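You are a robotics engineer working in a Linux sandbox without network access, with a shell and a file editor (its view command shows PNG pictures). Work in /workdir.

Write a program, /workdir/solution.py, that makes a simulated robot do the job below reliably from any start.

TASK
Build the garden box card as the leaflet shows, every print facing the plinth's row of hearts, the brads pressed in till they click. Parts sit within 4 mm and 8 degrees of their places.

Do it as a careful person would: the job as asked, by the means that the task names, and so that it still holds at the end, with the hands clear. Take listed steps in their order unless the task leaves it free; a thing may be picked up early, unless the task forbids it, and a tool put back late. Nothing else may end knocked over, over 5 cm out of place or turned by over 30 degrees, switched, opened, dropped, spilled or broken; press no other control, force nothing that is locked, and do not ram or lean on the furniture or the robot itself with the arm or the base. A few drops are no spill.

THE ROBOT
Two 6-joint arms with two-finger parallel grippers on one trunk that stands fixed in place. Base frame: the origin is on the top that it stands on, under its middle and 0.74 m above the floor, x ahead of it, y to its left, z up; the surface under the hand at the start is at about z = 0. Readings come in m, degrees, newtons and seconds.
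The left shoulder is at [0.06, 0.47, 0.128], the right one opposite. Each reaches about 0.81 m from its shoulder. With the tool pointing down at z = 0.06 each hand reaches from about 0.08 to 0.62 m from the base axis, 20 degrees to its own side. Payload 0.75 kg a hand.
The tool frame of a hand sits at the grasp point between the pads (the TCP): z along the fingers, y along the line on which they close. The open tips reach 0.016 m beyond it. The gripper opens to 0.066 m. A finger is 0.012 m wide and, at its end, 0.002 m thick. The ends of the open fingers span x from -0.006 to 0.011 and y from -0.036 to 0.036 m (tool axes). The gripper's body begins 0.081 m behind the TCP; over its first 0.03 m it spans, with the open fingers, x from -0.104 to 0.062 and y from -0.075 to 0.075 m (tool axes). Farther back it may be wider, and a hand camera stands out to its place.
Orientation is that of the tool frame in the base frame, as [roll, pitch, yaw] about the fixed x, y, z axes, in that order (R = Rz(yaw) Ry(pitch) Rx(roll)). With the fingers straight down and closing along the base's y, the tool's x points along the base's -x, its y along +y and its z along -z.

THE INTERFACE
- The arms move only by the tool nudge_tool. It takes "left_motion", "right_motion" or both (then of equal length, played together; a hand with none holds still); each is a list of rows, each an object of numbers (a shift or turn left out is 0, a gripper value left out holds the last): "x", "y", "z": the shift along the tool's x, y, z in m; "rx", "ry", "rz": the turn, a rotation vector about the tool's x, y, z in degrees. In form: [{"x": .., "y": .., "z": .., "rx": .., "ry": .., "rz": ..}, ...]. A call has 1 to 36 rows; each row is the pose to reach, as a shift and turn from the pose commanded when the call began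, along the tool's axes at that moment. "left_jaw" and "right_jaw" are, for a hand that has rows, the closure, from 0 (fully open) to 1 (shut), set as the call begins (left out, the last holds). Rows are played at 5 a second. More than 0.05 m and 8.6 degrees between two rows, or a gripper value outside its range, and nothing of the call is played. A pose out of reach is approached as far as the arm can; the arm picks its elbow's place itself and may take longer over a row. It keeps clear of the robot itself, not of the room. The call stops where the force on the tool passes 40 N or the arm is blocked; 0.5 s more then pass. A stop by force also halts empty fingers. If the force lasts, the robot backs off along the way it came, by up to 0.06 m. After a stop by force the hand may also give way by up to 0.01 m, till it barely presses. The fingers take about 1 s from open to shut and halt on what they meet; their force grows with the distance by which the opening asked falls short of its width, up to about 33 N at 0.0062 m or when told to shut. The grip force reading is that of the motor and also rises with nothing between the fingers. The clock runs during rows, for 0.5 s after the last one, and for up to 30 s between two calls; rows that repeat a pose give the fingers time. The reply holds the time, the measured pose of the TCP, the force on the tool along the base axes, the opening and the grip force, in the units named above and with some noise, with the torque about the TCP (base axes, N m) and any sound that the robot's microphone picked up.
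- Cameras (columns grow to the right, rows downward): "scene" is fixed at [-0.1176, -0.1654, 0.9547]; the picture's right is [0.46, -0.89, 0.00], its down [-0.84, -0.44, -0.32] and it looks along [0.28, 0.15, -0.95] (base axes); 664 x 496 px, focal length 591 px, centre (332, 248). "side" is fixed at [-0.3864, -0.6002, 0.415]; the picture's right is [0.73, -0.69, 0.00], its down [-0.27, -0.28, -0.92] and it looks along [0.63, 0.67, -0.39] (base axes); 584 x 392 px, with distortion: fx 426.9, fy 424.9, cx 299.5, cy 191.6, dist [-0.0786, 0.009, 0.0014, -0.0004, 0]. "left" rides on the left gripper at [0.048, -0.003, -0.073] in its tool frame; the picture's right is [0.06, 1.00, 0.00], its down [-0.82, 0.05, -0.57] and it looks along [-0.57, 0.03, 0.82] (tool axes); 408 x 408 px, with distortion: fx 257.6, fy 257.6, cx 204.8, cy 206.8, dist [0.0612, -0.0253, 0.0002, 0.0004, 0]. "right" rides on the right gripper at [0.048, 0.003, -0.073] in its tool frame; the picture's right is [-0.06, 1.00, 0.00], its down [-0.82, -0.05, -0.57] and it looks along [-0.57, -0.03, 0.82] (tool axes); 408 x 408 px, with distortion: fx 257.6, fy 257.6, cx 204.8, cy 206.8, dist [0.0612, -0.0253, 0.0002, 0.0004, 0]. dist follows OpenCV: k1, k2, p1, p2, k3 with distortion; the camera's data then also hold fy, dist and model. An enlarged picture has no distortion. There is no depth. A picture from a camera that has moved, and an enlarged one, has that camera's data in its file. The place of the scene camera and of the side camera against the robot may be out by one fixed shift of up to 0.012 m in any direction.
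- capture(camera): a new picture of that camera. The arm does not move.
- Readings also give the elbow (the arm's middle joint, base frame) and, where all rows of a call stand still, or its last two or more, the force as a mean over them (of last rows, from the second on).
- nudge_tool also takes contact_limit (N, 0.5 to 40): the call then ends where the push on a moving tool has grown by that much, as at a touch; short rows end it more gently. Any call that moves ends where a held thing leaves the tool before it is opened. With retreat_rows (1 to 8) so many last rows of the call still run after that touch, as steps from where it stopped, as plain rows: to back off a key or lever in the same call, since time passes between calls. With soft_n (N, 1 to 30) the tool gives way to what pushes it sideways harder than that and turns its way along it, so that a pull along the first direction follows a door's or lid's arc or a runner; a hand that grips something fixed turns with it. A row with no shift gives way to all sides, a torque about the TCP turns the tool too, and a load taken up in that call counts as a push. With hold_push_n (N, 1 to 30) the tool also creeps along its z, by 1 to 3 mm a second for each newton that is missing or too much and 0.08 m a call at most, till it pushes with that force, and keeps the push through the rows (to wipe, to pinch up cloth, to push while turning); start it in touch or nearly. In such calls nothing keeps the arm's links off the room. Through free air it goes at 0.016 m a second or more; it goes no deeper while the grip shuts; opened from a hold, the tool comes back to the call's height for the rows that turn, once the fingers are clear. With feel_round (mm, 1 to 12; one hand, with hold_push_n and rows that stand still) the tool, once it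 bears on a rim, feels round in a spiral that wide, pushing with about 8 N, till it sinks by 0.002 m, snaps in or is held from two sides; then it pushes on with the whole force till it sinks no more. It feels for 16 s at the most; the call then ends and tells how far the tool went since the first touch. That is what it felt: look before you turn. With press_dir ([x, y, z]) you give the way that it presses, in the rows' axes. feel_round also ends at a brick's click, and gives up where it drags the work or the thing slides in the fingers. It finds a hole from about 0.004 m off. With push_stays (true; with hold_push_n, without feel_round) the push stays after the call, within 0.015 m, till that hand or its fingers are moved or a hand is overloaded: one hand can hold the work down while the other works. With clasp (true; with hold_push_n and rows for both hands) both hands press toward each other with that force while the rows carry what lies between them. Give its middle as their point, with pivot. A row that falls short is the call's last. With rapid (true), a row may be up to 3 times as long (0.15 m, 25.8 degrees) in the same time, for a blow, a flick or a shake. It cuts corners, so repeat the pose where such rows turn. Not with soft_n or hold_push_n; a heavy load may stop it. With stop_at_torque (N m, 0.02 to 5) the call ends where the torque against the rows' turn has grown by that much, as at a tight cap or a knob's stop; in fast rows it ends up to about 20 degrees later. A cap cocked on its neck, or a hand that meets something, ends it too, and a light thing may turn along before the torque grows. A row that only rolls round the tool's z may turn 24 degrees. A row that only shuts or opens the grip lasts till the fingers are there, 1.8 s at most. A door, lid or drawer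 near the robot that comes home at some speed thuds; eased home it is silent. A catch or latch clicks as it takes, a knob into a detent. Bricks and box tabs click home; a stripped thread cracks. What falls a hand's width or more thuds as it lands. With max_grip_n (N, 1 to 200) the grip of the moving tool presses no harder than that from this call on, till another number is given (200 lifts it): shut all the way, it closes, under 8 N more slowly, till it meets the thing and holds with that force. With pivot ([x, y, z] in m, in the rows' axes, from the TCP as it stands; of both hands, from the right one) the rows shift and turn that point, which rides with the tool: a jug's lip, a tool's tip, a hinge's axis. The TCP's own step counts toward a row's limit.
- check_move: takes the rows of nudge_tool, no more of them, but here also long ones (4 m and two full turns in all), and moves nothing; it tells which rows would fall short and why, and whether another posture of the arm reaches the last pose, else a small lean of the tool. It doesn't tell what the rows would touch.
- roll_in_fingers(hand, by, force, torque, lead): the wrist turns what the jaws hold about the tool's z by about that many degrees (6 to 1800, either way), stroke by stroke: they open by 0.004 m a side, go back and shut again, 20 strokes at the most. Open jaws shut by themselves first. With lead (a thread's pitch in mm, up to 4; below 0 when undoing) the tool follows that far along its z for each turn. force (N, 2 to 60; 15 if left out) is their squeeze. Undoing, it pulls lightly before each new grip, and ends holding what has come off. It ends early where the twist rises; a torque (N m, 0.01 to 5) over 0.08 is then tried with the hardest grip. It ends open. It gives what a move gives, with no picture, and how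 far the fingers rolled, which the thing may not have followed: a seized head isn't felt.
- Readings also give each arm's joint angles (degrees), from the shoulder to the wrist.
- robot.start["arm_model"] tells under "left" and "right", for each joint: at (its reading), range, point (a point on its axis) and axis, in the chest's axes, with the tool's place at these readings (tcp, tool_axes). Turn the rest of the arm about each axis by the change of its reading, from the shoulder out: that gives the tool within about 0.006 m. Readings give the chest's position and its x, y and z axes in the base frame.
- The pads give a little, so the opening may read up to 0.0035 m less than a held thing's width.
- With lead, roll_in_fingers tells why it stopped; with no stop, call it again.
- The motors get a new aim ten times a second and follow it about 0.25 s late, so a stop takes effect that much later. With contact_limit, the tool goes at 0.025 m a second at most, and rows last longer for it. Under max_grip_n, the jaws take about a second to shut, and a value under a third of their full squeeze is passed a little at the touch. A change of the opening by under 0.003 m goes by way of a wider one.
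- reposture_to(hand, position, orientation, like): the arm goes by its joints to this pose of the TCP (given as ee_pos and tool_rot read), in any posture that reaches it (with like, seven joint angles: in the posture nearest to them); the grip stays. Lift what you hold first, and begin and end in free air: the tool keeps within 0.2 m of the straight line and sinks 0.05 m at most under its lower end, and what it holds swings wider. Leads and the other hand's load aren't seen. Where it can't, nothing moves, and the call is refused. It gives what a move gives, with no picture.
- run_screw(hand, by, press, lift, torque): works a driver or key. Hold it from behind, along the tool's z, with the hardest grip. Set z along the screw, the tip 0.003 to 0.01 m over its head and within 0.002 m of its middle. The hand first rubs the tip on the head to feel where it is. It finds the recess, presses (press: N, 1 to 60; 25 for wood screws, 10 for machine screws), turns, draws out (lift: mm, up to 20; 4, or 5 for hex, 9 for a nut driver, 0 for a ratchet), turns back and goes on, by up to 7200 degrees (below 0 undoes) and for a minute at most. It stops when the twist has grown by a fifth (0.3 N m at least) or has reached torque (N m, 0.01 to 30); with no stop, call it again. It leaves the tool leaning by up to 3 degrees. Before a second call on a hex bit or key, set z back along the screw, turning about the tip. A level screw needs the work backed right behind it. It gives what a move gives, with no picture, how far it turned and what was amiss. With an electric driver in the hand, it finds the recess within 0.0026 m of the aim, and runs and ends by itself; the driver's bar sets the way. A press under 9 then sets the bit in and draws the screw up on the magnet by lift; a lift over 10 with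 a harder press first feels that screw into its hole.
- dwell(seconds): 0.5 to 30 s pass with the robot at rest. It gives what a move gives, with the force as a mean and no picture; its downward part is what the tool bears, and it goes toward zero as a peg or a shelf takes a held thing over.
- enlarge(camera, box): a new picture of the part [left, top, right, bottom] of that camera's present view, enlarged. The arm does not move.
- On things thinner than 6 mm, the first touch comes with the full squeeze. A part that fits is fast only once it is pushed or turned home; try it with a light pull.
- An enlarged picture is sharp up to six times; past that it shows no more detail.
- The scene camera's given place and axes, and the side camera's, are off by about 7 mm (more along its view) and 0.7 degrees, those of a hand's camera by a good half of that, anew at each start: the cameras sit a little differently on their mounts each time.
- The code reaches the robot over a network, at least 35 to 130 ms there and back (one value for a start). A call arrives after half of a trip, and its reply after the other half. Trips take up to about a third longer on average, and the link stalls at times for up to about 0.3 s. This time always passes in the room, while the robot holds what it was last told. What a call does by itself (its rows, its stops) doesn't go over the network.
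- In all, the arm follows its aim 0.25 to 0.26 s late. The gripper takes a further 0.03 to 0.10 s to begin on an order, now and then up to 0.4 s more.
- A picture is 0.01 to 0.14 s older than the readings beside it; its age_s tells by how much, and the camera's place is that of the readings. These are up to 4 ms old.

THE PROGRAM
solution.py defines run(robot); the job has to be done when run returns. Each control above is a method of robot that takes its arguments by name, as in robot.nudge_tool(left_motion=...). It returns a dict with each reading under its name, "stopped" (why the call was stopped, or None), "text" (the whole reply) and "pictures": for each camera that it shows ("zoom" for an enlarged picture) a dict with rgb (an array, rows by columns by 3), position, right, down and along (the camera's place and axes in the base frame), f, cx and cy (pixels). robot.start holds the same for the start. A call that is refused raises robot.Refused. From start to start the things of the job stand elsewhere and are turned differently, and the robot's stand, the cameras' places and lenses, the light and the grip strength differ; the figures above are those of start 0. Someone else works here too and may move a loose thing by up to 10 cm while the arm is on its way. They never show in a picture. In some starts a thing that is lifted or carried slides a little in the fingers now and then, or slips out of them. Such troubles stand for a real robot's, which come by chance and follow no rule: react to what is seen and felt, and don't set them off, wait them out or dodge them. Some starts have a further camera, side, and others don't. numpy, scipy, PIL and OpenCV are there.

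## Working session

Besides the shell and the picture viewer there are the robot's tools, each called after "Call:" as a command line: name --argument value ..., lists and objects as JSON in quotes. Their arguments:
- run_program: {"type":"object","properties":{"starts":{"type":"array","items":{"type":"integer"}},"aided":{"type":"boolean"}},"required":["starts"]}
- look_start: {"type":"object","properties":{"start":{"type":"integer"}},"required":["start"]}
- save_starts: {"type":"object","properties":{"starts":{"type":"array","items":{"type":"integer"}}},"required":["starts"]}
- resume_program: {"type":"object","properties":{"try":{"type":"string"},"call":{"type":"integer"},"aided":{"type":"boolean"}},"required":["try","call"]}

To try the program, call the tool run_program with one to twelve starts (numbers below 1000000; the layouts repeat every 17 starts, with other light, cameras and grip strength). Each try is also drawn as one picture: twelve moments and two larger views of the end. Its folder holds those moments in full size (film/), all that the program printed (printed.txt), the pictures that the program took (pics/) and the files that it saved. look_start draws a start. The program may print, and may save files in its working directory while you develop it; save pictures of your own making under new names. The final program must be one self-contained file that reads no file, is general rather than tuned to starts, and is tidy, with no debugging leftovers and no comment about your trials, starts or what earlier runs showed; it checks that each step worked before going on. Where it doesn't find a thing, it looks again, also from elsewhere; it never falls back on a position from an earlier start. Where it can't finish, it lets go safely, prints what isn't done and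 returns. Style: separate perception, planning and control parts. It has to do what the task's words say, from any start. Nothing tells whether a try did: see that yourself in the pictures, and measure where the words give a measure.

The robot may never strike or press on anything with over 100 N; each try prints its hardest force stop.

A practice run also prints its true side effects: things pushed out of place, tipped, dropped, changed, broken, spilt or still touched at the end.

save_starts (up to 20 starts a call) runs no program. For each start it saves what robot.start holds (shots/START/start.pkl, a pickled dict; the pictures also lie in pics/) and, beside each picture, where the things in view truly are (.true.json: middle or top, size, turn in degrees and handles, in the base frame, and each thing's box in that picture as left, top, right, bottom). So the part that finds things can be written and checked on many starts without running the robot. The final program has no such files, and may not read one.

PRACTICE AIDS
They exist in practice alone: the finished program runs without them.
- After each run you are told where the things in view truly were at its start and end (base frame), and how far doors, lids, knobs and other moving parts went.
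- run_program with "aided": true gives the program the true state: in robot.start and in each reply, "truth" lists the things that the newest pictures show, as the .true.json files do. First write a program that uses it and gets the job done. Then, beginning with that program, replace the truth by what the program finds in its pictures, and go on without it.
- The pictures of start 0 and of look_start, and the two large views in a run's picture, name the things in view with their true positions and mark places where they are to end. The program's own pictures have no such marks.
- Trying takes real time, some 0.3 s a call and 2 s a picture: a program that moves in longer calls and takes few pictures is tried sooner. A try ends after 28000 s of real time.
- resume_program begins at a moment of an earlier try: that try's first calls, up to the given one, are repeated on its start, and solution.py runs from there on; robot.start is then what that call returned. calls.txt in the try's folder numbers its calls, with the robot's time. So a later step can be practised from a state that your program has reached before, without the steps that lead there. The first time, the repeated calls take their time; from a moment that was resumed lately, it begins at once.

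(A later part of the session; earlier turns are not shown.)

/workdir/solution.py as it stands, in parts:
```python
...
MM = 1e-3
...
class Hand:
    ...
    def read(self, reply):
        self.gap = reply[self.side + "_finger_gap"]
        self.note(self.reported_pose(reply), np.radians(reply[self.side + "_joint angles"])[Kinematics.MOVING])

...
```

View /workdir/runs/043_start90/film.png

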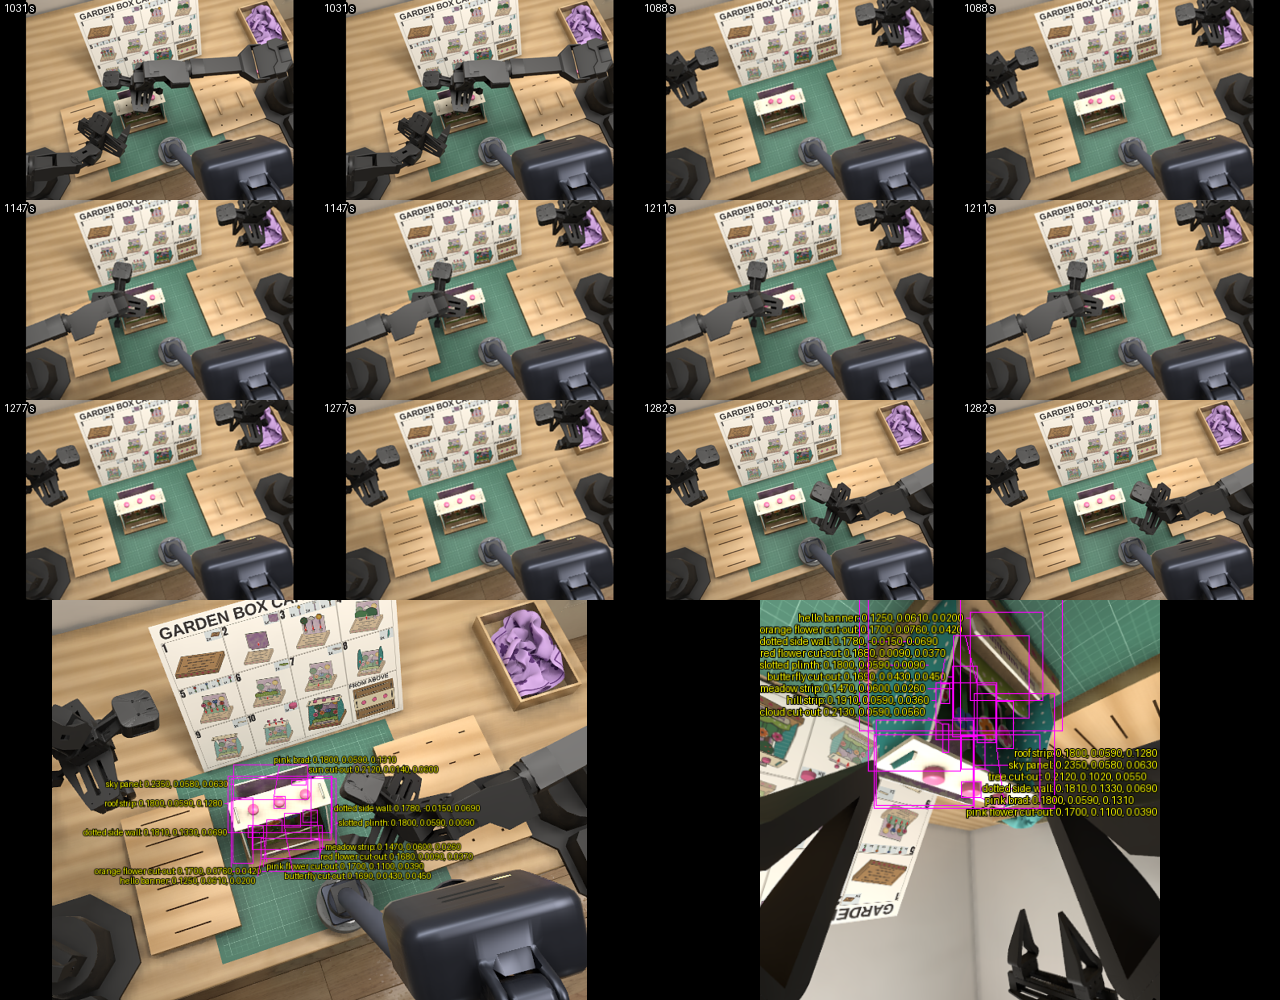

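```bash
cd /workdir; cut -c1-170 runs/043_start90/log.txt | head -120; sed -n 150,175p src/b_models.py
```

```text
 636 == drop0 sim 0 real 0
 639   sight right [183.2 -429.4 11.0] {0: (0, 0.964), 44: (70, 0.932), 90: (120, 0.883), 180: (0, 0.842)}
 641   sight right [183.2 -429.4 11.0] {0: (0, 0.96), 44: (260, 0.93), 180: (0, 0.865), 90: (240, 0.79)}
 641   see 1 right -> brad 3 OK bra88:0.98 rel [0.1 0.5 -1.4 0.3 0.0 0.1] own [0.2 0.5 -0.9 0.4 0.0 0.1] 0.2s
 641   bradplan right grip [ 0.57 -0.   -0.82] [ 0. -1.  0.] at [195.2 -429.2 7.1] axis [-0. -0.  1.] hole -45 spin 119 0.5s
 644   see 2 right -> brad 3 OK bra60:1.00 rel [2.1 1.7 -0.4 -0.2 -0.2 0.0] own [2.0 1.6 -0.2 -0.2 -0.2 -0.0] 0.2s
 646   see 3 right -> brad 3 OK bra60:1.00 rel [-0.3 -0.1 -0.1 -0.2 0.3 -0.0] own [-0.2 -0.0 -0.1 -0.2 0.3 0.0] 0.2s
 646   settle right 0 [1.8 -0.1 -1.4] -> [1.8 -0.1 -1.4]
 647   settle right 0 [-0.2 -0.2 -0.2] -> [-0.2 -0.2 -0.2]
 649   gap right [0.0] [16.3] 33.0
 650   touch right err [2.5 1.5 1.4] F [0.3, -1.0, -2.7] gap 0.0163
 655   see 4 right -> roof OK roo64:0.95 rel [-0.1 0.9 0.5 0.1 0.0 -0.1] own [0.1 0.1 -0.0 0.0 -0.0 -0.1] 0.3s
 655   see 5 right -> brad 3 OK bra34:1.00 rel [-1.2 0.2 -1.0 -0.0 -2.2 -0.0] own [-1.2 0.1 -1.0 -0.0 -2.2 -0.0] 0.1s
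 658   settle right 3 [-1.2 -0.7 6.4] -> [0.7 -0.8 -0.3]
 658 DROP [182.3 83.6 140.4]
 659   gap right [40.0] [40.3] 0.1
 660   touch right err [0.1 -1.6 -3.1] F [-0.9, 0.8, -2.7] gap 0.0403
 661   state plinth [181.8 59.0 17.8] -90.8 left [-2.   0.3  0.2  3.7  1.3  2.4] [-0.0 0.0 -0.0 -0.0 0.0 -0.0] right [ 0.7  0.   0.1 -0.7 -1.4 -6. ] [-0.5 -0.2 -0.0 0.0 -
 661 == drop1 sim 1082 real 85
 664   see 6 left -> plinth OK pli22:0.91 sky92:0.92 lef28:0.96 rig79:0.89 sun173:0.79 tre79:0.92 clo167:0.85 roo145:0.96 bra86:1.00 bra83:1.00 rel [-0.8 0.3 -0.4 0.0 0.1
 665   sight left [183.4 83.2 139.7] {44: (50, 0.967), 0: (0, 0.937), 90: (80, 0.892), 180: (0, 0.868)}
 667   see 7 left -> plinth OK pli6:0.83 ban10:1.00 mea75:0.84 hil13:0.92 sky90:0.90 lef26:1.00 rig105:0.89 red117:0.89 but144:0.95 pin105:0.90 ora120:0.96 roo144:0.94 br
 668   sight left [183.4 83.2 139.7] {44: (40, 1.011), 90: (200, 0.913), 0: (0, 0.803), 180: (0, 0.763)}
 668   see 8 left -> brad 3 OK bra104:0.92 rel [1.0 -0.6 -0.5 0.2 0.9 1.5] own [0.9 -0.6 -0.5 0.2 0.9 1.5] 0.3s
 668   bradplan left grip [ 0.42 -0.   -0.91] [ 0. -1.  0.] at [185.9 85.5 133.9] axis [0.54 0.45 0.71] hole -45 spin 0 0.0s
 671   see 9 left -> brad 3 OK bra60:0.98 rel [0.1 0.5 -0.9 -0.8 -0.5 0.0] own [0.1 0.4 -0.8 -0.8 -0.5 0.0] 0.2s
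 673   see 10 left -> brad 3 OK bra60:0.98 rel [-0.1 0.2 0.0 0.1 -0.1 -0.0] own [-0.0 0.1 -0.0 0.1 -0.1 0.0] 0.3s
 673   settle left 0 [0.8 -1.0 -0.8] -> [0.8 -1.0 -0.8]
 674   settle left 0 [-0.1 -0.3 0.7] -> [-0.1 -0.3 0.7]
 676   gap left [0.0] [16.0] 33.2
 677   touch left err [-0.0 0.0 1.1] F [0.1, -0.9, -2.3] gap 0.016
 682   see 11 left -> roof OK roo77:0.81 bra64:0.92 bra60:0.90 rel [-0.4 -0.7 -0.4 -0.0 0.0 0.0] own [0.0 0.0 0.0 -0.0 -0.0 -0.0] 0.4s
 682   see 12 left -> brad 3 OK bra32:1.00 rel [0.3 -0.2 0.2 0.1 1.1 0.0] own [0.3 -0.2 0.2 0.1 1.1 -0.0] 0.1s
 683   settle left 1 [-0.5 -0.6 14.2] -> [0.4 0.0 -0.2]
 683 DROP [185.1 92.5 152.4]
 684   gap left [40.0] [40.0] 0.1
 685   touch left err [-0.3 0.7 0.4] F [-0.3, -0.7, -1.3] gap 0.04
 686   state plinth [181.6 59.3 17.8] -90.9 left [-2.   0.3  0.2  3.7  1.3  2.4] [0.2 -0.2 -0.1 0.0 0.0 0.0] right [ 0.6  0.   0.1 -0.7 -1.4 -6. ] [-0.0 -0.0 0.0 0.0 -0.0
 686 == inhole sim 1131 real 170
 688   spots [177.7 94.1 139.6] all 1
 690   see 13 left -> plinth OK pli23:1.00 sky92:0.92 lef37:0.92 rig57:0.84 sun162:0.96 tre113:0.88 clo167:0.90 roo147:0.97 bra94:1.00 bra86:0.98 rel [-0.7 0.6 -0.3 0.1 0
 691   sight left [177.7 94.1 139.6] {44: (160, 0.986), 90: (20, 0.919), 0: (0, 0.856), 180: (0, 0.809)}
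 693   see 14 left -> plinth OK pli16:1.00 ban34:0.97 mea95:0.86 hil30:0.90 sky95:0.95 lef35:0.91 rig105:0.97 red116:0.84 but142:0.93 pin111:0.86 ora120:0.90 roo135:0.86 
 694   sight left [177.7 94.1 139.6] {44: (160, 0.972), 0: (0, 0.932), 90: (150, 0.924), 180: (0, 0.888)}
 694   see 15 left -> brad 3 OK bra60:0.93 rel [0.2 -0.3 -0.9 -2.6 -0.6 0.0] own [0.2 -0.3 -0.9 -2.6 -0.6 0.0] 0.3s
 694   bradplan left grip [ 0.42 -0.   -0.91] [ 0. -1.  0.] at [181.7 94.3 134.1] axis [-0.66  0.19  0.73] hole -45 spin 0 0.0s
 697   see 16 left -> brad 3 OK bra60:1.00 rel [0.1 -0.1 -0.1 -1.5 -0.3 0.0] own [0.1 -0.1 -0.1 -1.5 -0.3 -0.0] 0.2s
 699   see 17 left -> brad 3 OK bra60:1.00 rel [-0.1 0.3 0.2 -0.2 -0.3 -0.0] own [-0.0 0.2 0.1 -0.2 -0.3 0.0] 0.2s
 699   settle left 0 [-0.3 -0.4 -1.7] -> [-0.3 -0.4 -1.7]
 701   settle left 1 [-1.2 -0.1 -1.3] -> [0.3 -0.1 0.2]
 703   gap left [0.0] [16.3] 33.3
 704   touch left err [-1.0 1.6 -2.6] F [0.4, 0.8, -1.7] gap 0.0163
 707   see 18 right -> plinth OK hil10:0.80 sky77:0.90 lef115:0.69 rig24:0.12 but34:0.79 pin65:0.58 ora41:0.54 sun27:0.93 tre89:0.73 clo77:0.88 roo124:0.90 bra94:0.90 bra
 707   see 19 right -> left wall FAIL lef114:0.69 rel [0.0 0.0 0.0 0.0 0.0 -0.0] own [0.0 0.0 0.0 0.0 0.0 0.0] 0.1s
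 707   see 20 right -> right wall FAIL rig22:0.50 rel [0.0 -0.0 -0.0 0.0 0.0 -0.0] own [-0.0 0.0 0.0 0.0 -0.0 0.0] 0.0s
 707   see 21 right -> roof OK roo123:0.90 bra94:0.89 bra94:0.91 rel [-0.2 -0.0 0.0 0.0 0.0 0.0] own [-0.2 -0.0 0.0 0.0 0.0 0.0] 0.1s
 710   see 22 left -> roof OK roo66:0.82 bra86:0.93 rel [0.1 -1.2 -0.2 -0.1 -0.0 -0.1] own [0.0 -0.0 0.0 -0.0 -0.0 -0.0] 0.3s
 710   see 23 left -> brad 3 OK bra34:0.97 rel [-0.1 -0.3 -0.0 0.1 1.2 0.0] own [-0.1 -0.2 -0.0 0.1 1.2 -0.0] 0.1s
 711   touch left err [0.5 -0.6 -0.3] F [0.1, 0.0, 2.0] gap 0.0163
 712   see 24 right -> roof OK roo113:0.89 bra94:0.86 bra94:0.85 rel [-0.1 -0.0 -0.0 0.0 0.0 0.0] own [-0.1 -0.0 -0.0 0.0 0.0 0.0] 0.3s
 712   see 25 right -> brad 3 OK bra45:0.84 rel [-0.1 -0.1 1.3 -0.0 0.9 0.0] own [-0.0 0.0 1.1 -0.0 0.9 0.0] 0.1s
 713   touch left err [0.4 -0.6 0.6] F [1.6, -3.0, 0.3] gap 0.0163
 714   see 26 right -> roof OK roo114:0.90 bra94:0.85 bra94:0.83 rel [-0.0 -0.0 -0.0 0.0 0.0 0.0] own [-0.0 -0.0 -0.0 0.0 0.0 0.0] 0.3s
 714   see 27 right -> brad 3 OK bra44:0.89 rel [-0.1 -0.1 0.1 0.1 0.2 0.0] own [-0.0 -0.0 0.0 0.1 0.2 -0.0] 0.1s
 721   settle left 7 [0.3 -0.5 3.6] -> [0.3 -0.1 0.4]
 722   touch left err [0.4 -0.1 -0.6] F [-0.1, -0.6, 1.0] gap 0.0163
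 722 DROP hole [182.0 104.3 133.9]
 723   gap left [30.0] [30.2] 0.0
 724   touch left err [-0.6 0.4 -0.1] F [0.5, -0.1, -2.5] gap 0.0302
 725   state plinth [181.7 59.0 17.8] -90.7 left [-2.   0.3  0.2  3.7  1.3  2.4] [-0.0 -0.3 -0.2 0.1 0.0 -0.0] right [ 0.6  0.   0.  -0.7 -1.4 -6. ] [0.0 0.3 -0.1 0.0 0.1
 725 == finish sim 1191 real 283
 728   see 28 left -> plinth OK pli34:0.97 sky100:0.88 lef64:0.94 rig56:0.80 sun165:0.92 tre101:0.89 clo165:0.91 roo147:0.93 bra94:1.00 bra86:0.99 rel [-0.8 0.3 -0.4 -0.1
 729   sight left [181.4 104.8 139.6] {44: (70, 0.943), 0: (0, 0.939), 180: (0, 0.891), 90: (60, 0.889)}
 731   see 29 left -> plinth OK pli12:0.92 ban28:0.96 mea92:0.85 hil9:0.67 sky80:0.93 lef34:0.79 rig107:0.94 red116:0.84 but143:0.94 pin112:0.89 ora121:0.91 roo133:0.80 b
 732   sight left [181.4 104.8 139.6] {0: (0, 0.941), 44: (160, 0.941), 90: (150, 0.893), 180: (0, 0.89)}
 732   see 30 left -> brad 3 OK bra86:0.94 rel [0.3 1.0 -1.9 2.3 0.4 0.0] own [0.3 0.8 -1.9 2.3 0.4 -0.0] 0.3s
 732   bradplan left grip [ 0. -0. -1.] [ 0. -1.  0.] at [182.9 104.2 129.6] axis [-0.04  0.    1.  ] hole -45 spin 59 0.1s
 735   see 31 left -> brad 3 OK bra86:0.99 rel [-0.8 -0.1 0.1 0.4 0.6 -0.5] own [-0.7 -0.1 0.0 0.4 0.6 -0.5] 0.2s
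 737   see 32 left -> brad 3 OK bra86:1.00 rel [-0.2 0.3 0.1 -0.1 0.1 -0.3] own [-0.3 0.1 0.0 -0.1 0.1 -0.3] 0.3s
 739   settle left 2 [-0.7 -1.8 -1.8] -> [1.0 0.2 0.8]
 740   settle left 0 [-0.1 0.2 0.2] -> [-0.1 0.2 0.2]
 742   gap left [0.0] [16.3] 32.6
 743   touch left err [-0.2 0.9 -0.5] F [0.4, -1.0, -2.3] gap 0.0163
 746   see 33 right -> plinth OK hil11:0.91 sky76:1.00 lef109:0.71 rig23:0.26 but31:0.87 pin63:0.52 ora39:0.54 sun26:0.81 tre87:0.72 clo75:0.89 roo122:0.93 bra94:0.89 bra
 746   see 34 right -> left wall OK lef109:0.73 rel [0.0 -0.0 0.0 -0.4 0.0 -0.0] own [0.0 -0.0 0.0 -0.4 0.0 -0.0] 0.1s
 746   see 35 right -> right wall FAIL rig22:0.50 rel [0.0 0.0 0.0 0.0 0.0 -0.0] own [0.0 -0.0 0.0 -0.0 0.0 0.0] 0.0s
 746   see 36 right -> roof OK roo122:0.93 bra94:0.90 bra94:0.90 rel [-0.4 0.0 0.0 0.0 0.0 0.0] own [-0.4 -0.0 0.0 0.0 0.0 0.0] 0.1s
 749   see 37 left -> roof OK roo72:0.86 bra19:0.84 bra86:0.92 rel [0.2 -0.2 0.1 -0.1 -0.1 -0.2] own [0.0 0.0 -0.0 -0.0 -0.0 -0.0] 0.3s
 749   see 38 left -> brad 3 OK bra35:0.97 rel [0.6 -0.2 0.5 0.1 1.2 0.0] own [0.6 -0.2 0.5 0.1 1.2 0.0] 0.1s
 750   touch left err [0.2 0.0 0.1] F [1.2, -4.8, 0.4] gap 0.0163
 751   see 39 right -> roof OK roo73:0.92 bra66:0.59 rel [0.0 0.1 0.0 -0.1 0.0 -0.1] own [0.0 0.0 0.0 -0.0 0.0 -0.0] 0.3s
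 751   see 40 right -> brad 3 OK bra43:0.81 rel [-0.1 0.2 1.0 -0.1 2.0 0.0] own [0.2 0.1 0.7 -0.1 2.0 -0.0] 0.1s
 757   settle left 6 [-0.0 0.3 3.0] -> [-0.7 -0.3 -0.3]
 758   touch left err [0.0 -0.5 0.2] F [-0.3, -0.6, 2.8] gap 0.0163
 759   see 41 right -> roof OK roo57:0.84 bra64:0.72 rel [0.2 -0.2 -0.0 -0.0 -0.0 0.1] own [0.2 -0.2 -0.0 -0.0 -0.0 0.1] 0.3s
 759   see 42 right -> brad 3 OK bra44:0.73 rel [-0.5 0.0 -1.2 -0.0 1.5 0.0] own [-0.5 0.0 -1.2 -0.0 1.5 0.0] 0.1s
 760 SOUND heard: snap
 760   touch left err [-0.2 0.3 1.1] F [0.5, -3.7, 0.7] gap 0.0163
 761   see 43 right -> plinth OK hil11:0.82 sky74:1.00 lef101:0.75 rig18:0.17 but21:0.71 pin56:0.57 ora36:0.64 sun24:0.88 tre87:0.77 clo73:0.93 roo98:0.88 bra94:0.89 bra9
 761   see 44 right -> left wall OK lef101:0.74 rel [0.0 -0.0 0.0 -0.1 0.0 -0.0] own [0.0 -0.0 0.0 -0.1 0.0 -0.0] 0.1s
 761   see 45 right -> right wall FAIL rig15:0.40 rel [0.0 0.0 -0.0 0.0 -0.0 -0.0] own [0.0 -0.0 -0.0 0.0 -0.0 -0.0] 0.0s
 761   see 46 right -> roof OK roo98:0.87 bra94:0.89 bra94:0.93 bra6:1.00 rel [-1.0 0.0 -0.0 0.0 0.0 0.0] own [-1.0 -0.0 0.0 0.0 -0.0 0.0] 0.1s
 761   offset roof [-1.0 -1.1 -0.2 0.3 -0.1 0.2]
 762   settle left 1 [-1.0 0.0 0.0] -> [-0.3 0.1 0.0]
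 763   gap left [25.0] [25.4] 0.0
 764   touch left err [0.1 0.2 -1.0] F [-0.4, -0.6, -2.1] gap 0.0254
 766   see 47 right -> plinth OK hil11:0.82 sky74:1.00 lef107:0.67 rig19:0.16 but21:0.81 pin55:0.51 ora36:0.58 sun24:0.83 tre88:0.76 clo72:0.88 roo111:0.83 bra94:0.90 bra
 766   see 48 right -> left wall OK lef107:0.70 rel [-0.0 -0.0 0.0 -1.0 0.0 -0.0] own [-0.0 -0.0 0.0 -1.0 0.0 -0.0] 0.1s
 766   see 49 right -> right wall FAIL rig15:0.33 rel [-0.0 0.0 0.0 -0.0 0.0 -0.0] own [0.0 -0.0 0.0 -0.0 -0.0 0.0] 0.0s
 766   see 50 right -> roof OK roo110:0.83 bra94:0.89 bra94:0.94 bra94:0.93 rel [0.7 0.0 -0.0 0.0 0.0 0.0] own [0.7 -0.0 0.0 0.0 0.0 0.0] 0.1s
 766   offset roof [0.7 -0.7 -0.2 0.3 -0.1 0.2]
 766   roof [0.7 -1.0 -0.3 0.7 -0.5 -0.1] tabs [2.0 0.3 -1.3 -0.1]
 766   state plinth [181.9 59.1 17.8] -90.9 left [-2.   0.3  0.2  3.7  1.2  2.5] [-0.1 -0.1 -0.1 0.0 0.0 -0.1] right [ 0.7  0.   0.  -0.7 -1.4 -5.9] [0.0 0.1 -0.2 0.1 -0.
 766 == check sim 1257 real 405
 769   see 51 left -> plinth OK pli51:1.00 ban88:0.99 mea108:0.86 hil54:0.80 sky88:0.99 lef183:0.82 rig115:0.86 red115:0.90 but153:0.90 pin18:0.89 ora129:0.97 sun52:0.77 
 769   see 52 left -> left wall OK lef183:0.81 rel [0.0 0.0 -0.0 -0.6 -0.0 -0.0] own [0.0 0.0 -0.0 -0.6 -0.0 -0.0] 0.1s
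 769   see 53 left -> right wall OK rig115:0.87 rel [0.2 -0.2 0.3 -0.5 0.0 0.0] own [0.2 -0.1 0.3 -0.5 0.0 0.0] 0.1s
 769   see 54 left -> roof OK roo132:0.97 bra94:0.89 bra94:0.93 bra94:0.90 rel [1.5 0.2 -0.1 0.1 -0.1 -0.1] own [1.5 0.2 -0.1 0.1 -0.1 -0.1] 0.2s
 772   see 55 right -> plinth OK pli52:1.00 ban90:0.63 mea110:0.74 hil29:0.76 sky80:0.99 lef100:0.74 rig176:0.81 red20:0.85 but152:0.80 pin111:0.59 ora120:0.68 tre67:0.76
 772   see 56 right -> left wall OK lef100:0.75 rel [-0.0 -0.0 0.0 -0.6 0.0 -0.0] own [-0.0 0.0 -0.0 -0.6 0.0 -0.0] 0.1s
    "left wall": seat(-74, 0, -90), "right wall": seat(74, 0, 90),
}
RACK_SEATS = {
    "left": {"banner": seat(0, -105, 0, 2), "meadow": seat(0, -63, 0, 2), "hill": seat(0, -21, 0, 2),
             "sky": seat(0, 21, 0, 2), "left wall": seat(0, 63, 0, 2), "right wall": seat(0, 105, 0, 2)},
    "right": {"red flower": seat(-78, 50, 0, 2), "butterfly": seat(-26, 50, 0, 2),
              "pink flower": seat(26, 50, 0, 2), "orange flower": seat(78, 50, 0, 2),
              "sun": seat(-70, 104, 0, 2), "tree": seat(0, 104, 0, 2), "cloud": seat(70, 104, 0, 2)},
}
ROOF_ON_RACK = shift(0, -36 * MM, 13 * MM)
ROOF_ON_WALLS = shift(z=111 * MM)
WALLS = ("left wall", "right wall")
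ALOFT = 0.1              # a loose brad above this height is on the roof
ROOF_SLOTS = np.array([(-74, 0, 0), (74, 0, 0)]) * MM
BRAD_HOLES = (-45 * MM, 0.0, 45 * MM)


def slot_outline(name, pose, margin):
    """The outline of a card's slot on its board, the given margin wider than the tab all round."""
    box = rectangle(0, 0, CARDS[name].tab + 2 * margin, 2 + 2 * margin)
    return box @ rotation((0, 0, heading(pose)))[:2, :2].T + pose[:2, 3] / MM


def board(width, depth, thickness=18, spacing=5):
    outline = rectangle(0, 0, width, depth)
    return Shape(outline, thickness).add_rim(outline, 0, spacing=spacing)
```

```bash
cd /workdir; cat src/f3_brads.py; sed -n 225,250p src/d_world.py
```

```text
def roof_grip(planner, missed):
    """Which way round the roof is taken (0 or pi), and the tool's pose on it for holding it by its long edges."""
    world = planner.world
    roof, goal = world.roof, world.plinth.pose() @ ROOF_ON_WALLS
    goals = [goal, raised(goal, 0.04)] \
        + [raised(goal, 0.02) @ shift(x=6 * MM * sign) @ turn(y=4.5 * DEG * sign) for sign in (1, -1)]
    obstacles = Obstacles(world, planner.hand, MAX_GAP, world.with_load(roof), alone=True)
    swings = (0,) if roof.parent is world.plinth else (0, np.pi)
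    options = [((tilt / 30) ** 2 + (10.5 - depth) + abs(along) / 4,
                (swing, shift(along * MM, 0, -depth * MM) @ at_tips(tool_axes(yaw, tilt * DEG))))
               for swing, yaw, tilt, depth, along in itertools.product(
                   swings, (0, np.pi), range(-30, 41, 5), (10.5, 6.5, 3.5), (0, 20, -20, 40, -40))]

    def further(option):
        source, grip = roof.pose() @ turn(z=option[0]), option[1]
        postures = planner.postures([pose @ grip for pose in [source, raised(source, 0.04)] + goals])
        if min((obstacles.clearance(angles, 5 * MM) for angles in postures), default=0) < 3 * MM:
            return np.inf
        return planner.mean_strain(postures) + 2 * misses(source @ grip, missed)

    best = cheapest(options, further, 0)[1]
    if best is None:
        raise Unreachable("no grip on the roof suits both its place and its seat")
    return best


def wall_tabs(world):
    """Where the tabs on top of the two walls are, in the plinth's frame."""
    return np.array([apply(world.cards[name].value, (0, 114 * MM, 0)) for name in WALLS])


def over_walls(world, end, height, other_height, aside=0.0):
    """The roof's pose with the slot at one end over its wall's tab, and its ends at these heights above home."""
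    tabs = wall_tabs(world)
    span = tabs[1] - tabs[0]
    axes = turn(z=np.arctan2(span[1], span[0])) @ turn(y=(other_height - height) / (2 * ROOF_SLOTS[end, 0]))
    place = shift(tabs[end, 0] + aside, tabs[end, 1], height) @ ROOF_ON_WALLS
    return world.plinth.pose() @ place @ axes @ shift(*-ROOF_SLOTS[end])


def brad_grip(angle):
    """The tool's pose in a brad's frame, leaning from its axis by `angle` degrees about the closing line.

    The fingertips stay above the head's underside, and above the table however the brad rests.
    """
    beyond, height = (np.interp(abs(angle), (0, 30, 45, 60, 90, 135, 180), values) * MM
                      for values in ((0, 1.5, 2, 2.5, 4.5, 2, 0), (1.8, 3.9, 4.8, 5.5, 4, 4.5, 7)))
    return shift(-np.sign(angle) * beyond, 0, height) @ at_tips(tool_axes(0, angle * DEG))


class BradPlan:
    """Which arm takes a loose brad, with what grip, and where it brings it.

    `seat` is the brad's pose in the roof. If no grip suits both the way it rests and one of the
    holes, `seat` is None, and the brad is first set down at `rest`, where it is easier to take.
    Tool poses like those that have `missed` before are shunned.
    """

    OPEN, RELEASED = 31 * MM, 25 * MM
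    STEEPEST = 55        # degrees between hand and brad with which it can still be put into the roof

    def __init__(self, planners, brad, holes, missed):
        self.world, self.holes, self.missed, self.seats = planners[0].world, holes, missed, {}
        self.obstacles = {planner: Obstacles(self.world, planner.hand, self.OPEN, [brad], alone=True)
                          for planner in planners}
        self.seat = self.rest = None
        pick = self.direct(brad.pose())[1]
        if pick:
            self.seat = self.best_seat(*pick[:2])[1]
        else:
            pick, self.rest = self.indirect(brad.pose())
        if pick:
            planner, self.grip, self.source = pick[0], brad_grip(pick[1]), pick[2]
        else:
            self.source = brad.pose()
            planner, self.grip, self.rest = self.out_of_corner(self.source)
        self.side = planner.hand.side

    def cost(self, planner, angle, pose):
        return self.tool_cost(planner, pose @ brad_grip(angle))

    def tool_cost(self, planner, tool):
        """How awkward it is to come down to this tool pose."""
        postures = planner.postures([tool, raised(tool, 0.035)])
        room = min((self.obstacles[planner].clearance(angles, 6 * MM) for angles in postures), default=0) / MM
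        if room < 1.5:
            return np.inf
        return planner.mean_strain(postures) + max(0, 7 - room) / 2 + max(0, 4 - room) + 4 * misses(tool, self.missed)

    @staticmethod
    def turned(pose):
        """The brad's pose, turned about its axis so that its y is level, with its lean in degrees."""
        axis = pose[:3, 2]
        yaws = np.arange(24) * 15 * DEG if abs(axis[2]) > 0.95 else np.arctan2(axis[1], axis[0]) + np.array([0, np.pi])
        for yaw in yaws:
            lean = np.arctan2(axis[0] * np.cos(yaw) + axis[1] * np.sin(yaw), axis[2])
            yield flat(*pose[:3, 3], yaw) @ turn(y=lean), 5 * round(lean / DEG / 5)

    def picks(self, pose):
        """The ways of taking a brad, as (planner, grip angle, the brad's pose for that grip) with a cost."""
        return [((tilt / 40) ** 2, (planner, (tilt - lean + 180) % 360 - 180, source)) for planner, (source, lean), tilt
                in itertools.product(self.obstacles, self.turned(pose), (-45, -35, -20, -10, 0, 10, 20, 35, 45))]

    def best_seat(self, planner, angle):
        if (planner, angle) not in self.seats:
            seats = [(0, flat(x, 0, 0, spin * DEG)) for x in self.holes for spin in range(0, 360, 20)]
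            self.seats[planner, angle] = cheapest(
                seats, lambda seat: self.cost(planner, angle, self.world.roof.pose() @ seat))
        return self.seats[planner, angle]

    def direct(self, pose):
        def further(pick):
            cost = self.cost(*pick)
            return cost if cost == np.inf else cost + self.best_seat(*pick[:2])[0]

        return cheapest([(cost + (pick[1] / 35) ** 2, pick) for cost, pick in self.picks(pose)
                         if self.holes and abs(pick[1]) <= self.STEEPEST], further)

    def indirect(self, pose):
        rated = sorted(((cost + self.cost(*pick), pick) for cost, pick in self.picks(pose)), key=lambda pair: -pair[0])
        picks = {pick[:2]: (cost, pick) for cost, pick in rated if cost < np.inf}.values()
        options = []
        for (x, y, level), (penalty, lean), yaw, (cost, pick) in itertools.product(
                self.free_places(), ((0, 0), (0.5, 44), (0.5, -44), (3, 90), (3, -90), (4, 100), (4, -100)),
                np.arange(12) * 30 * DEG, picks):
            tilt = (pick[1] + lean + 180) % 360 - 180
            if abs(tilt) <= 46:
                way = norm(pose[:2, 3] - (x, y))
                options.append((cost + penalty + (tilt / 40) ** 2 + 2 * way, (pick, (x, y, level, lean * DEG, yaw))))

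        def further(option):
            pick, rest = option[0], brad_at_rest(*option[1])
            cost = self.cost(*pick[:2], rest)
            onward = cost < np.inf and self.holes and abs(rest[2, 2]) < 0.95
            return cost + min(self.direct(rest)[0] / 2, 4) if onward else cost

        best = cheapest(options, further)[1]
        return (best[0], brad_at_rest(*best[1])) if best else (None, None)

    def out_of_corner(self, pose):
        """An arm and a grip from any side on a brad that is hard to get at, and where to set it down as it lay."""
        middle = apply(pose, 4.5 * MM * UP)
        ground = shift(*middle[:2], self.world.level_at(middle))
        tips, picks = block((-5 * MM, 5 * MM), (-self.OPEN / 2, self.OPEN / 2), [0]), []
        for yaw, tilt, roll in itertools.product(range(0, 360, 10), range(-45, 46, 15), range(-30, 31, 10)):
            aim = shift(*middle) @ tool_axes(yaw * DEG, tilt * DEG) @ turn(x=roll * DEG)
            beyond = min((apply(inv(ground) @ aim, tips)[:, 2].min() - 0.5 * MM) / -aim[2, 2], 5 * MM)
            cost = (tilt / 40) ** 2 + (5 - beyond / MM) / 2
            if beyond > 0:
                picks += [(cost, (planner, at_tips(aim @ shift(z=beyond)))) for planner in self.obstacles]
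        pick = cheapest(picks, lambda pick: self.tool_cost(*pick))[1]
        moves = [(2 * norm(middle[:2] - (x, y)), flat(x, y, level, yaw * DEG) @ inv(ground))
                 for x, y, level in self.free_places() for yaw in range(0, 360, 30) if pick]
        move = cheapest(moves, lambda move: self.tool_cost(pick[0], move @ pick[1]))[1]
        if move is None:
            raise Unreachable("a brad lies where it cannot be taken")
        return pick[0], inv(pose) @ pick[1], move @ pose

    def free_places(self):
        """Level places away from the plinth that have room for a brad, as x, y and height."""
        world = self.world
        around = 24 * MM * np.array([(1, 1, 0), (1, -1, 0), (-1, 1, 0), (-1, -1, 0)])
        for place in block(np.arange(0.05, 0.36, 0.05), np.arange(-0.36, 0.3, 0.045), [0]):
            levels = [world.level_at(corner) for corner in place + around]
            props = abs(apply(inv(world.racks["right"].pose() @ ROOF_ON_RACK), place)[:2]) < (0.07, 0.05)
            if np.ptp(levels) < 2 * MM and norm(place[:2] - WORK_PLACE[:2, 3]) > WORK_RADIUS + 0.02 \
                    and not props.all() and all(norm(place[:2] - spot[:2]) > 0.045 for spot in world.spots):
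                yield place[0], place[1], levels[0]
            if share > best_share:
                best_share, best = share, self.belief.snapshot()
            self.belief.restore(before)
            if share > 0.85:
                break
        self.belief.restore(best)
        return best_share > 0

    def note_spots(self, spots):
        self.spots = spots + [old for old in self.spots if all(norm(old - new) > 20 * MM for new in spots)]

    def adopt_brad(self, brad, sighting, scores):
        """Gives a brad the pose that explains its sightings best, if its edges are there."""
        pose = sighting.poses[scores.argmax()]
        sigma = in_plane(pose[2, :3], 2, 6) + spread(0.4, 1)
        if sighting.level > ALOFT and pose[2, 2] > 0.99:        # upright on the roof, it stands loose in a hole
            holes = [self.roof.pose() @ shift(x, 0, 3 * MM) for x in BRAD_HOLES]
            pose, sigma = min(holes, key=lambda hole: norm((hole - pose)[:3, 3])), spread((0.7, 0.7, 2), (4, 4, 0))
        brad.shape = brad_shape()
        brad.attach(None, pose, sigma)
        if self.confirm(sighting.picture, [brad], 0.7):
            self.spots = [spot for spot in self.spots if norm(spot[:2] - brad.pose()[:2, 3]) > 18 * MM]
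            return True
        brad.shape = None
        return False
```

```bash
cd /workdir; python3 - <<'E'
import re
p='src/b_models.py'
s=open(p).read()
line="ALOFT = 0.1              # a loose brad above this height is on the roof\n"
s=s.replace(line,"")
s=s.replace("BRAD_HOLES = (-45 * MM, 0.0, 45 * MM)\n","BRAD_HOLES = (-45 * MM, 0.0, 45 * MM)\nALOFT = 0.1      # a loose brad above this height is on the roof\n")
open(p,'w').write(s)
E
python3 build.py solution.py; awk 'length>120' solution.py | wc -l; wc -l solution.py; python3 -c "import ast;ast.parse(open('solution.py').read())"; python3 -m pyflakes solution.py 2>&1 | head; diff /tmp/final_042.py solution.py; grep -nE "open\(|pickle|say\(|imwrite|truth" solution.py; cp solution.py /tmp/final_044.py; rm -rf /tmp/src_044; cp -r src /tmp/src_044
```

```text
0
2908 solution.py
python3.13: No module named pyflakes
279a280
> ALOFT = 0.1      # a loose brad above this height is on the roof
886,887c887,892
<         """The height of the table or of the board at each place."""
<         return np.max([board.pose()[2, 3] * self.over(board, places) for board in self.boards], axis=0)
---
>         """The height of what lies under each place: the table, a board, or the roof on its walls."""
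>         levels = [board.pose()[2, 3] * self.over(board, places) for board in self.boards]
>         if self.roof.parent is self.plinth:
>             top = self.roof.pose()[2, 3]
>             levels.append(top * self.over(self.roof, places) * (places[..., 2] > top))
>         return np.max(levels, axis=0)
967a973,976
>         sigma = in_plane(pose[2, :3], 2, 6) + spread(0.4, 1)
>         if sighting.level > ALOFT and pose[2, 2] > 0.99:        # upright on the roof, it stands loose in a hole
>             holes = [self.roof.pose() @ shift(x, 0, 3 * MM) for x in BRAD_HOLES]
>             pose, sigma = min(holes, key=lambda hole: norm((hole - pose)[:3, 3])), spread((0.7, 0.7, 2), (4, 4, 0))
969c978
<         brad.attach(None, pose, in_plane(pose[2, :3], 2, 6) + spread(0.4, 1))
---
>         brad.attach(None, pose, sigma)
998,999c1007,1008
< def pink_blobs(picture):
<     """The patches of a picture that have the colour of a brad's head, as convex masks with their middles."""
---
> def pink_blobs(world, picture):
>     """The patches that have the colour of a brad's head and are no seated brad, as convex masks with their middles."""
1001a1011,1014
>     for brad in world.load(world.roof):
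>         head = apply(brad.pose(), BradSighting.HEAD_POINTS * 1.15 - 0.7 * MM * UP)
>         if apply(inv(picture.camera.pose()), head)[:, 2].min() > 0.02:
>             pink[filled(picture.project(head), pink.shape)] = 0
1022,1024c1035,1038
<     for mask, middle in pink_blobs(picture):
<         place = picture.on_level(middle, BOARD_TOP + 9 * MM)[0]
<         place = picture.on_level(middle, world.level_at(place) + 11 * MM)[0]
---
>     for mask, middle in pink_blobs(world, picture):
>         high, low = (world.level_at(picture.on_level(middle, top + 9 * MM)[0])
>                      for top in (world.roof.pose()[2, 3], BOARD_TOP))
>         place = picture.on_level(middle, (high if high > ALOFT else low) + 11 * MM)[0]
1073,1074c1087,1088
<     blobs = [(norm(picture.on_level(middle, spot[2])[0] - spot), mask, middle) for mask, middle in pink_blobs(picture)
<              if mask.sum() > 600]
---
>     blobs = [(norm(picture.on_level(middle, spot[2])[0] - spot), mask, middle)
>              for mask, middle in pink_blobs(world, picture) if mask.sum() > 600]
1301c1315
<         boxes += [(shift(*spot), np.full(3, -11 * MM), np.full(3, 11 * MM)) for spot in world.spots]
---
>         boxes += [(shift(*spot), np.full(3, -11 * MM), np.full(3, 11 * MM)) for spot in world.spots if spot[2] < ALOFT]
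```

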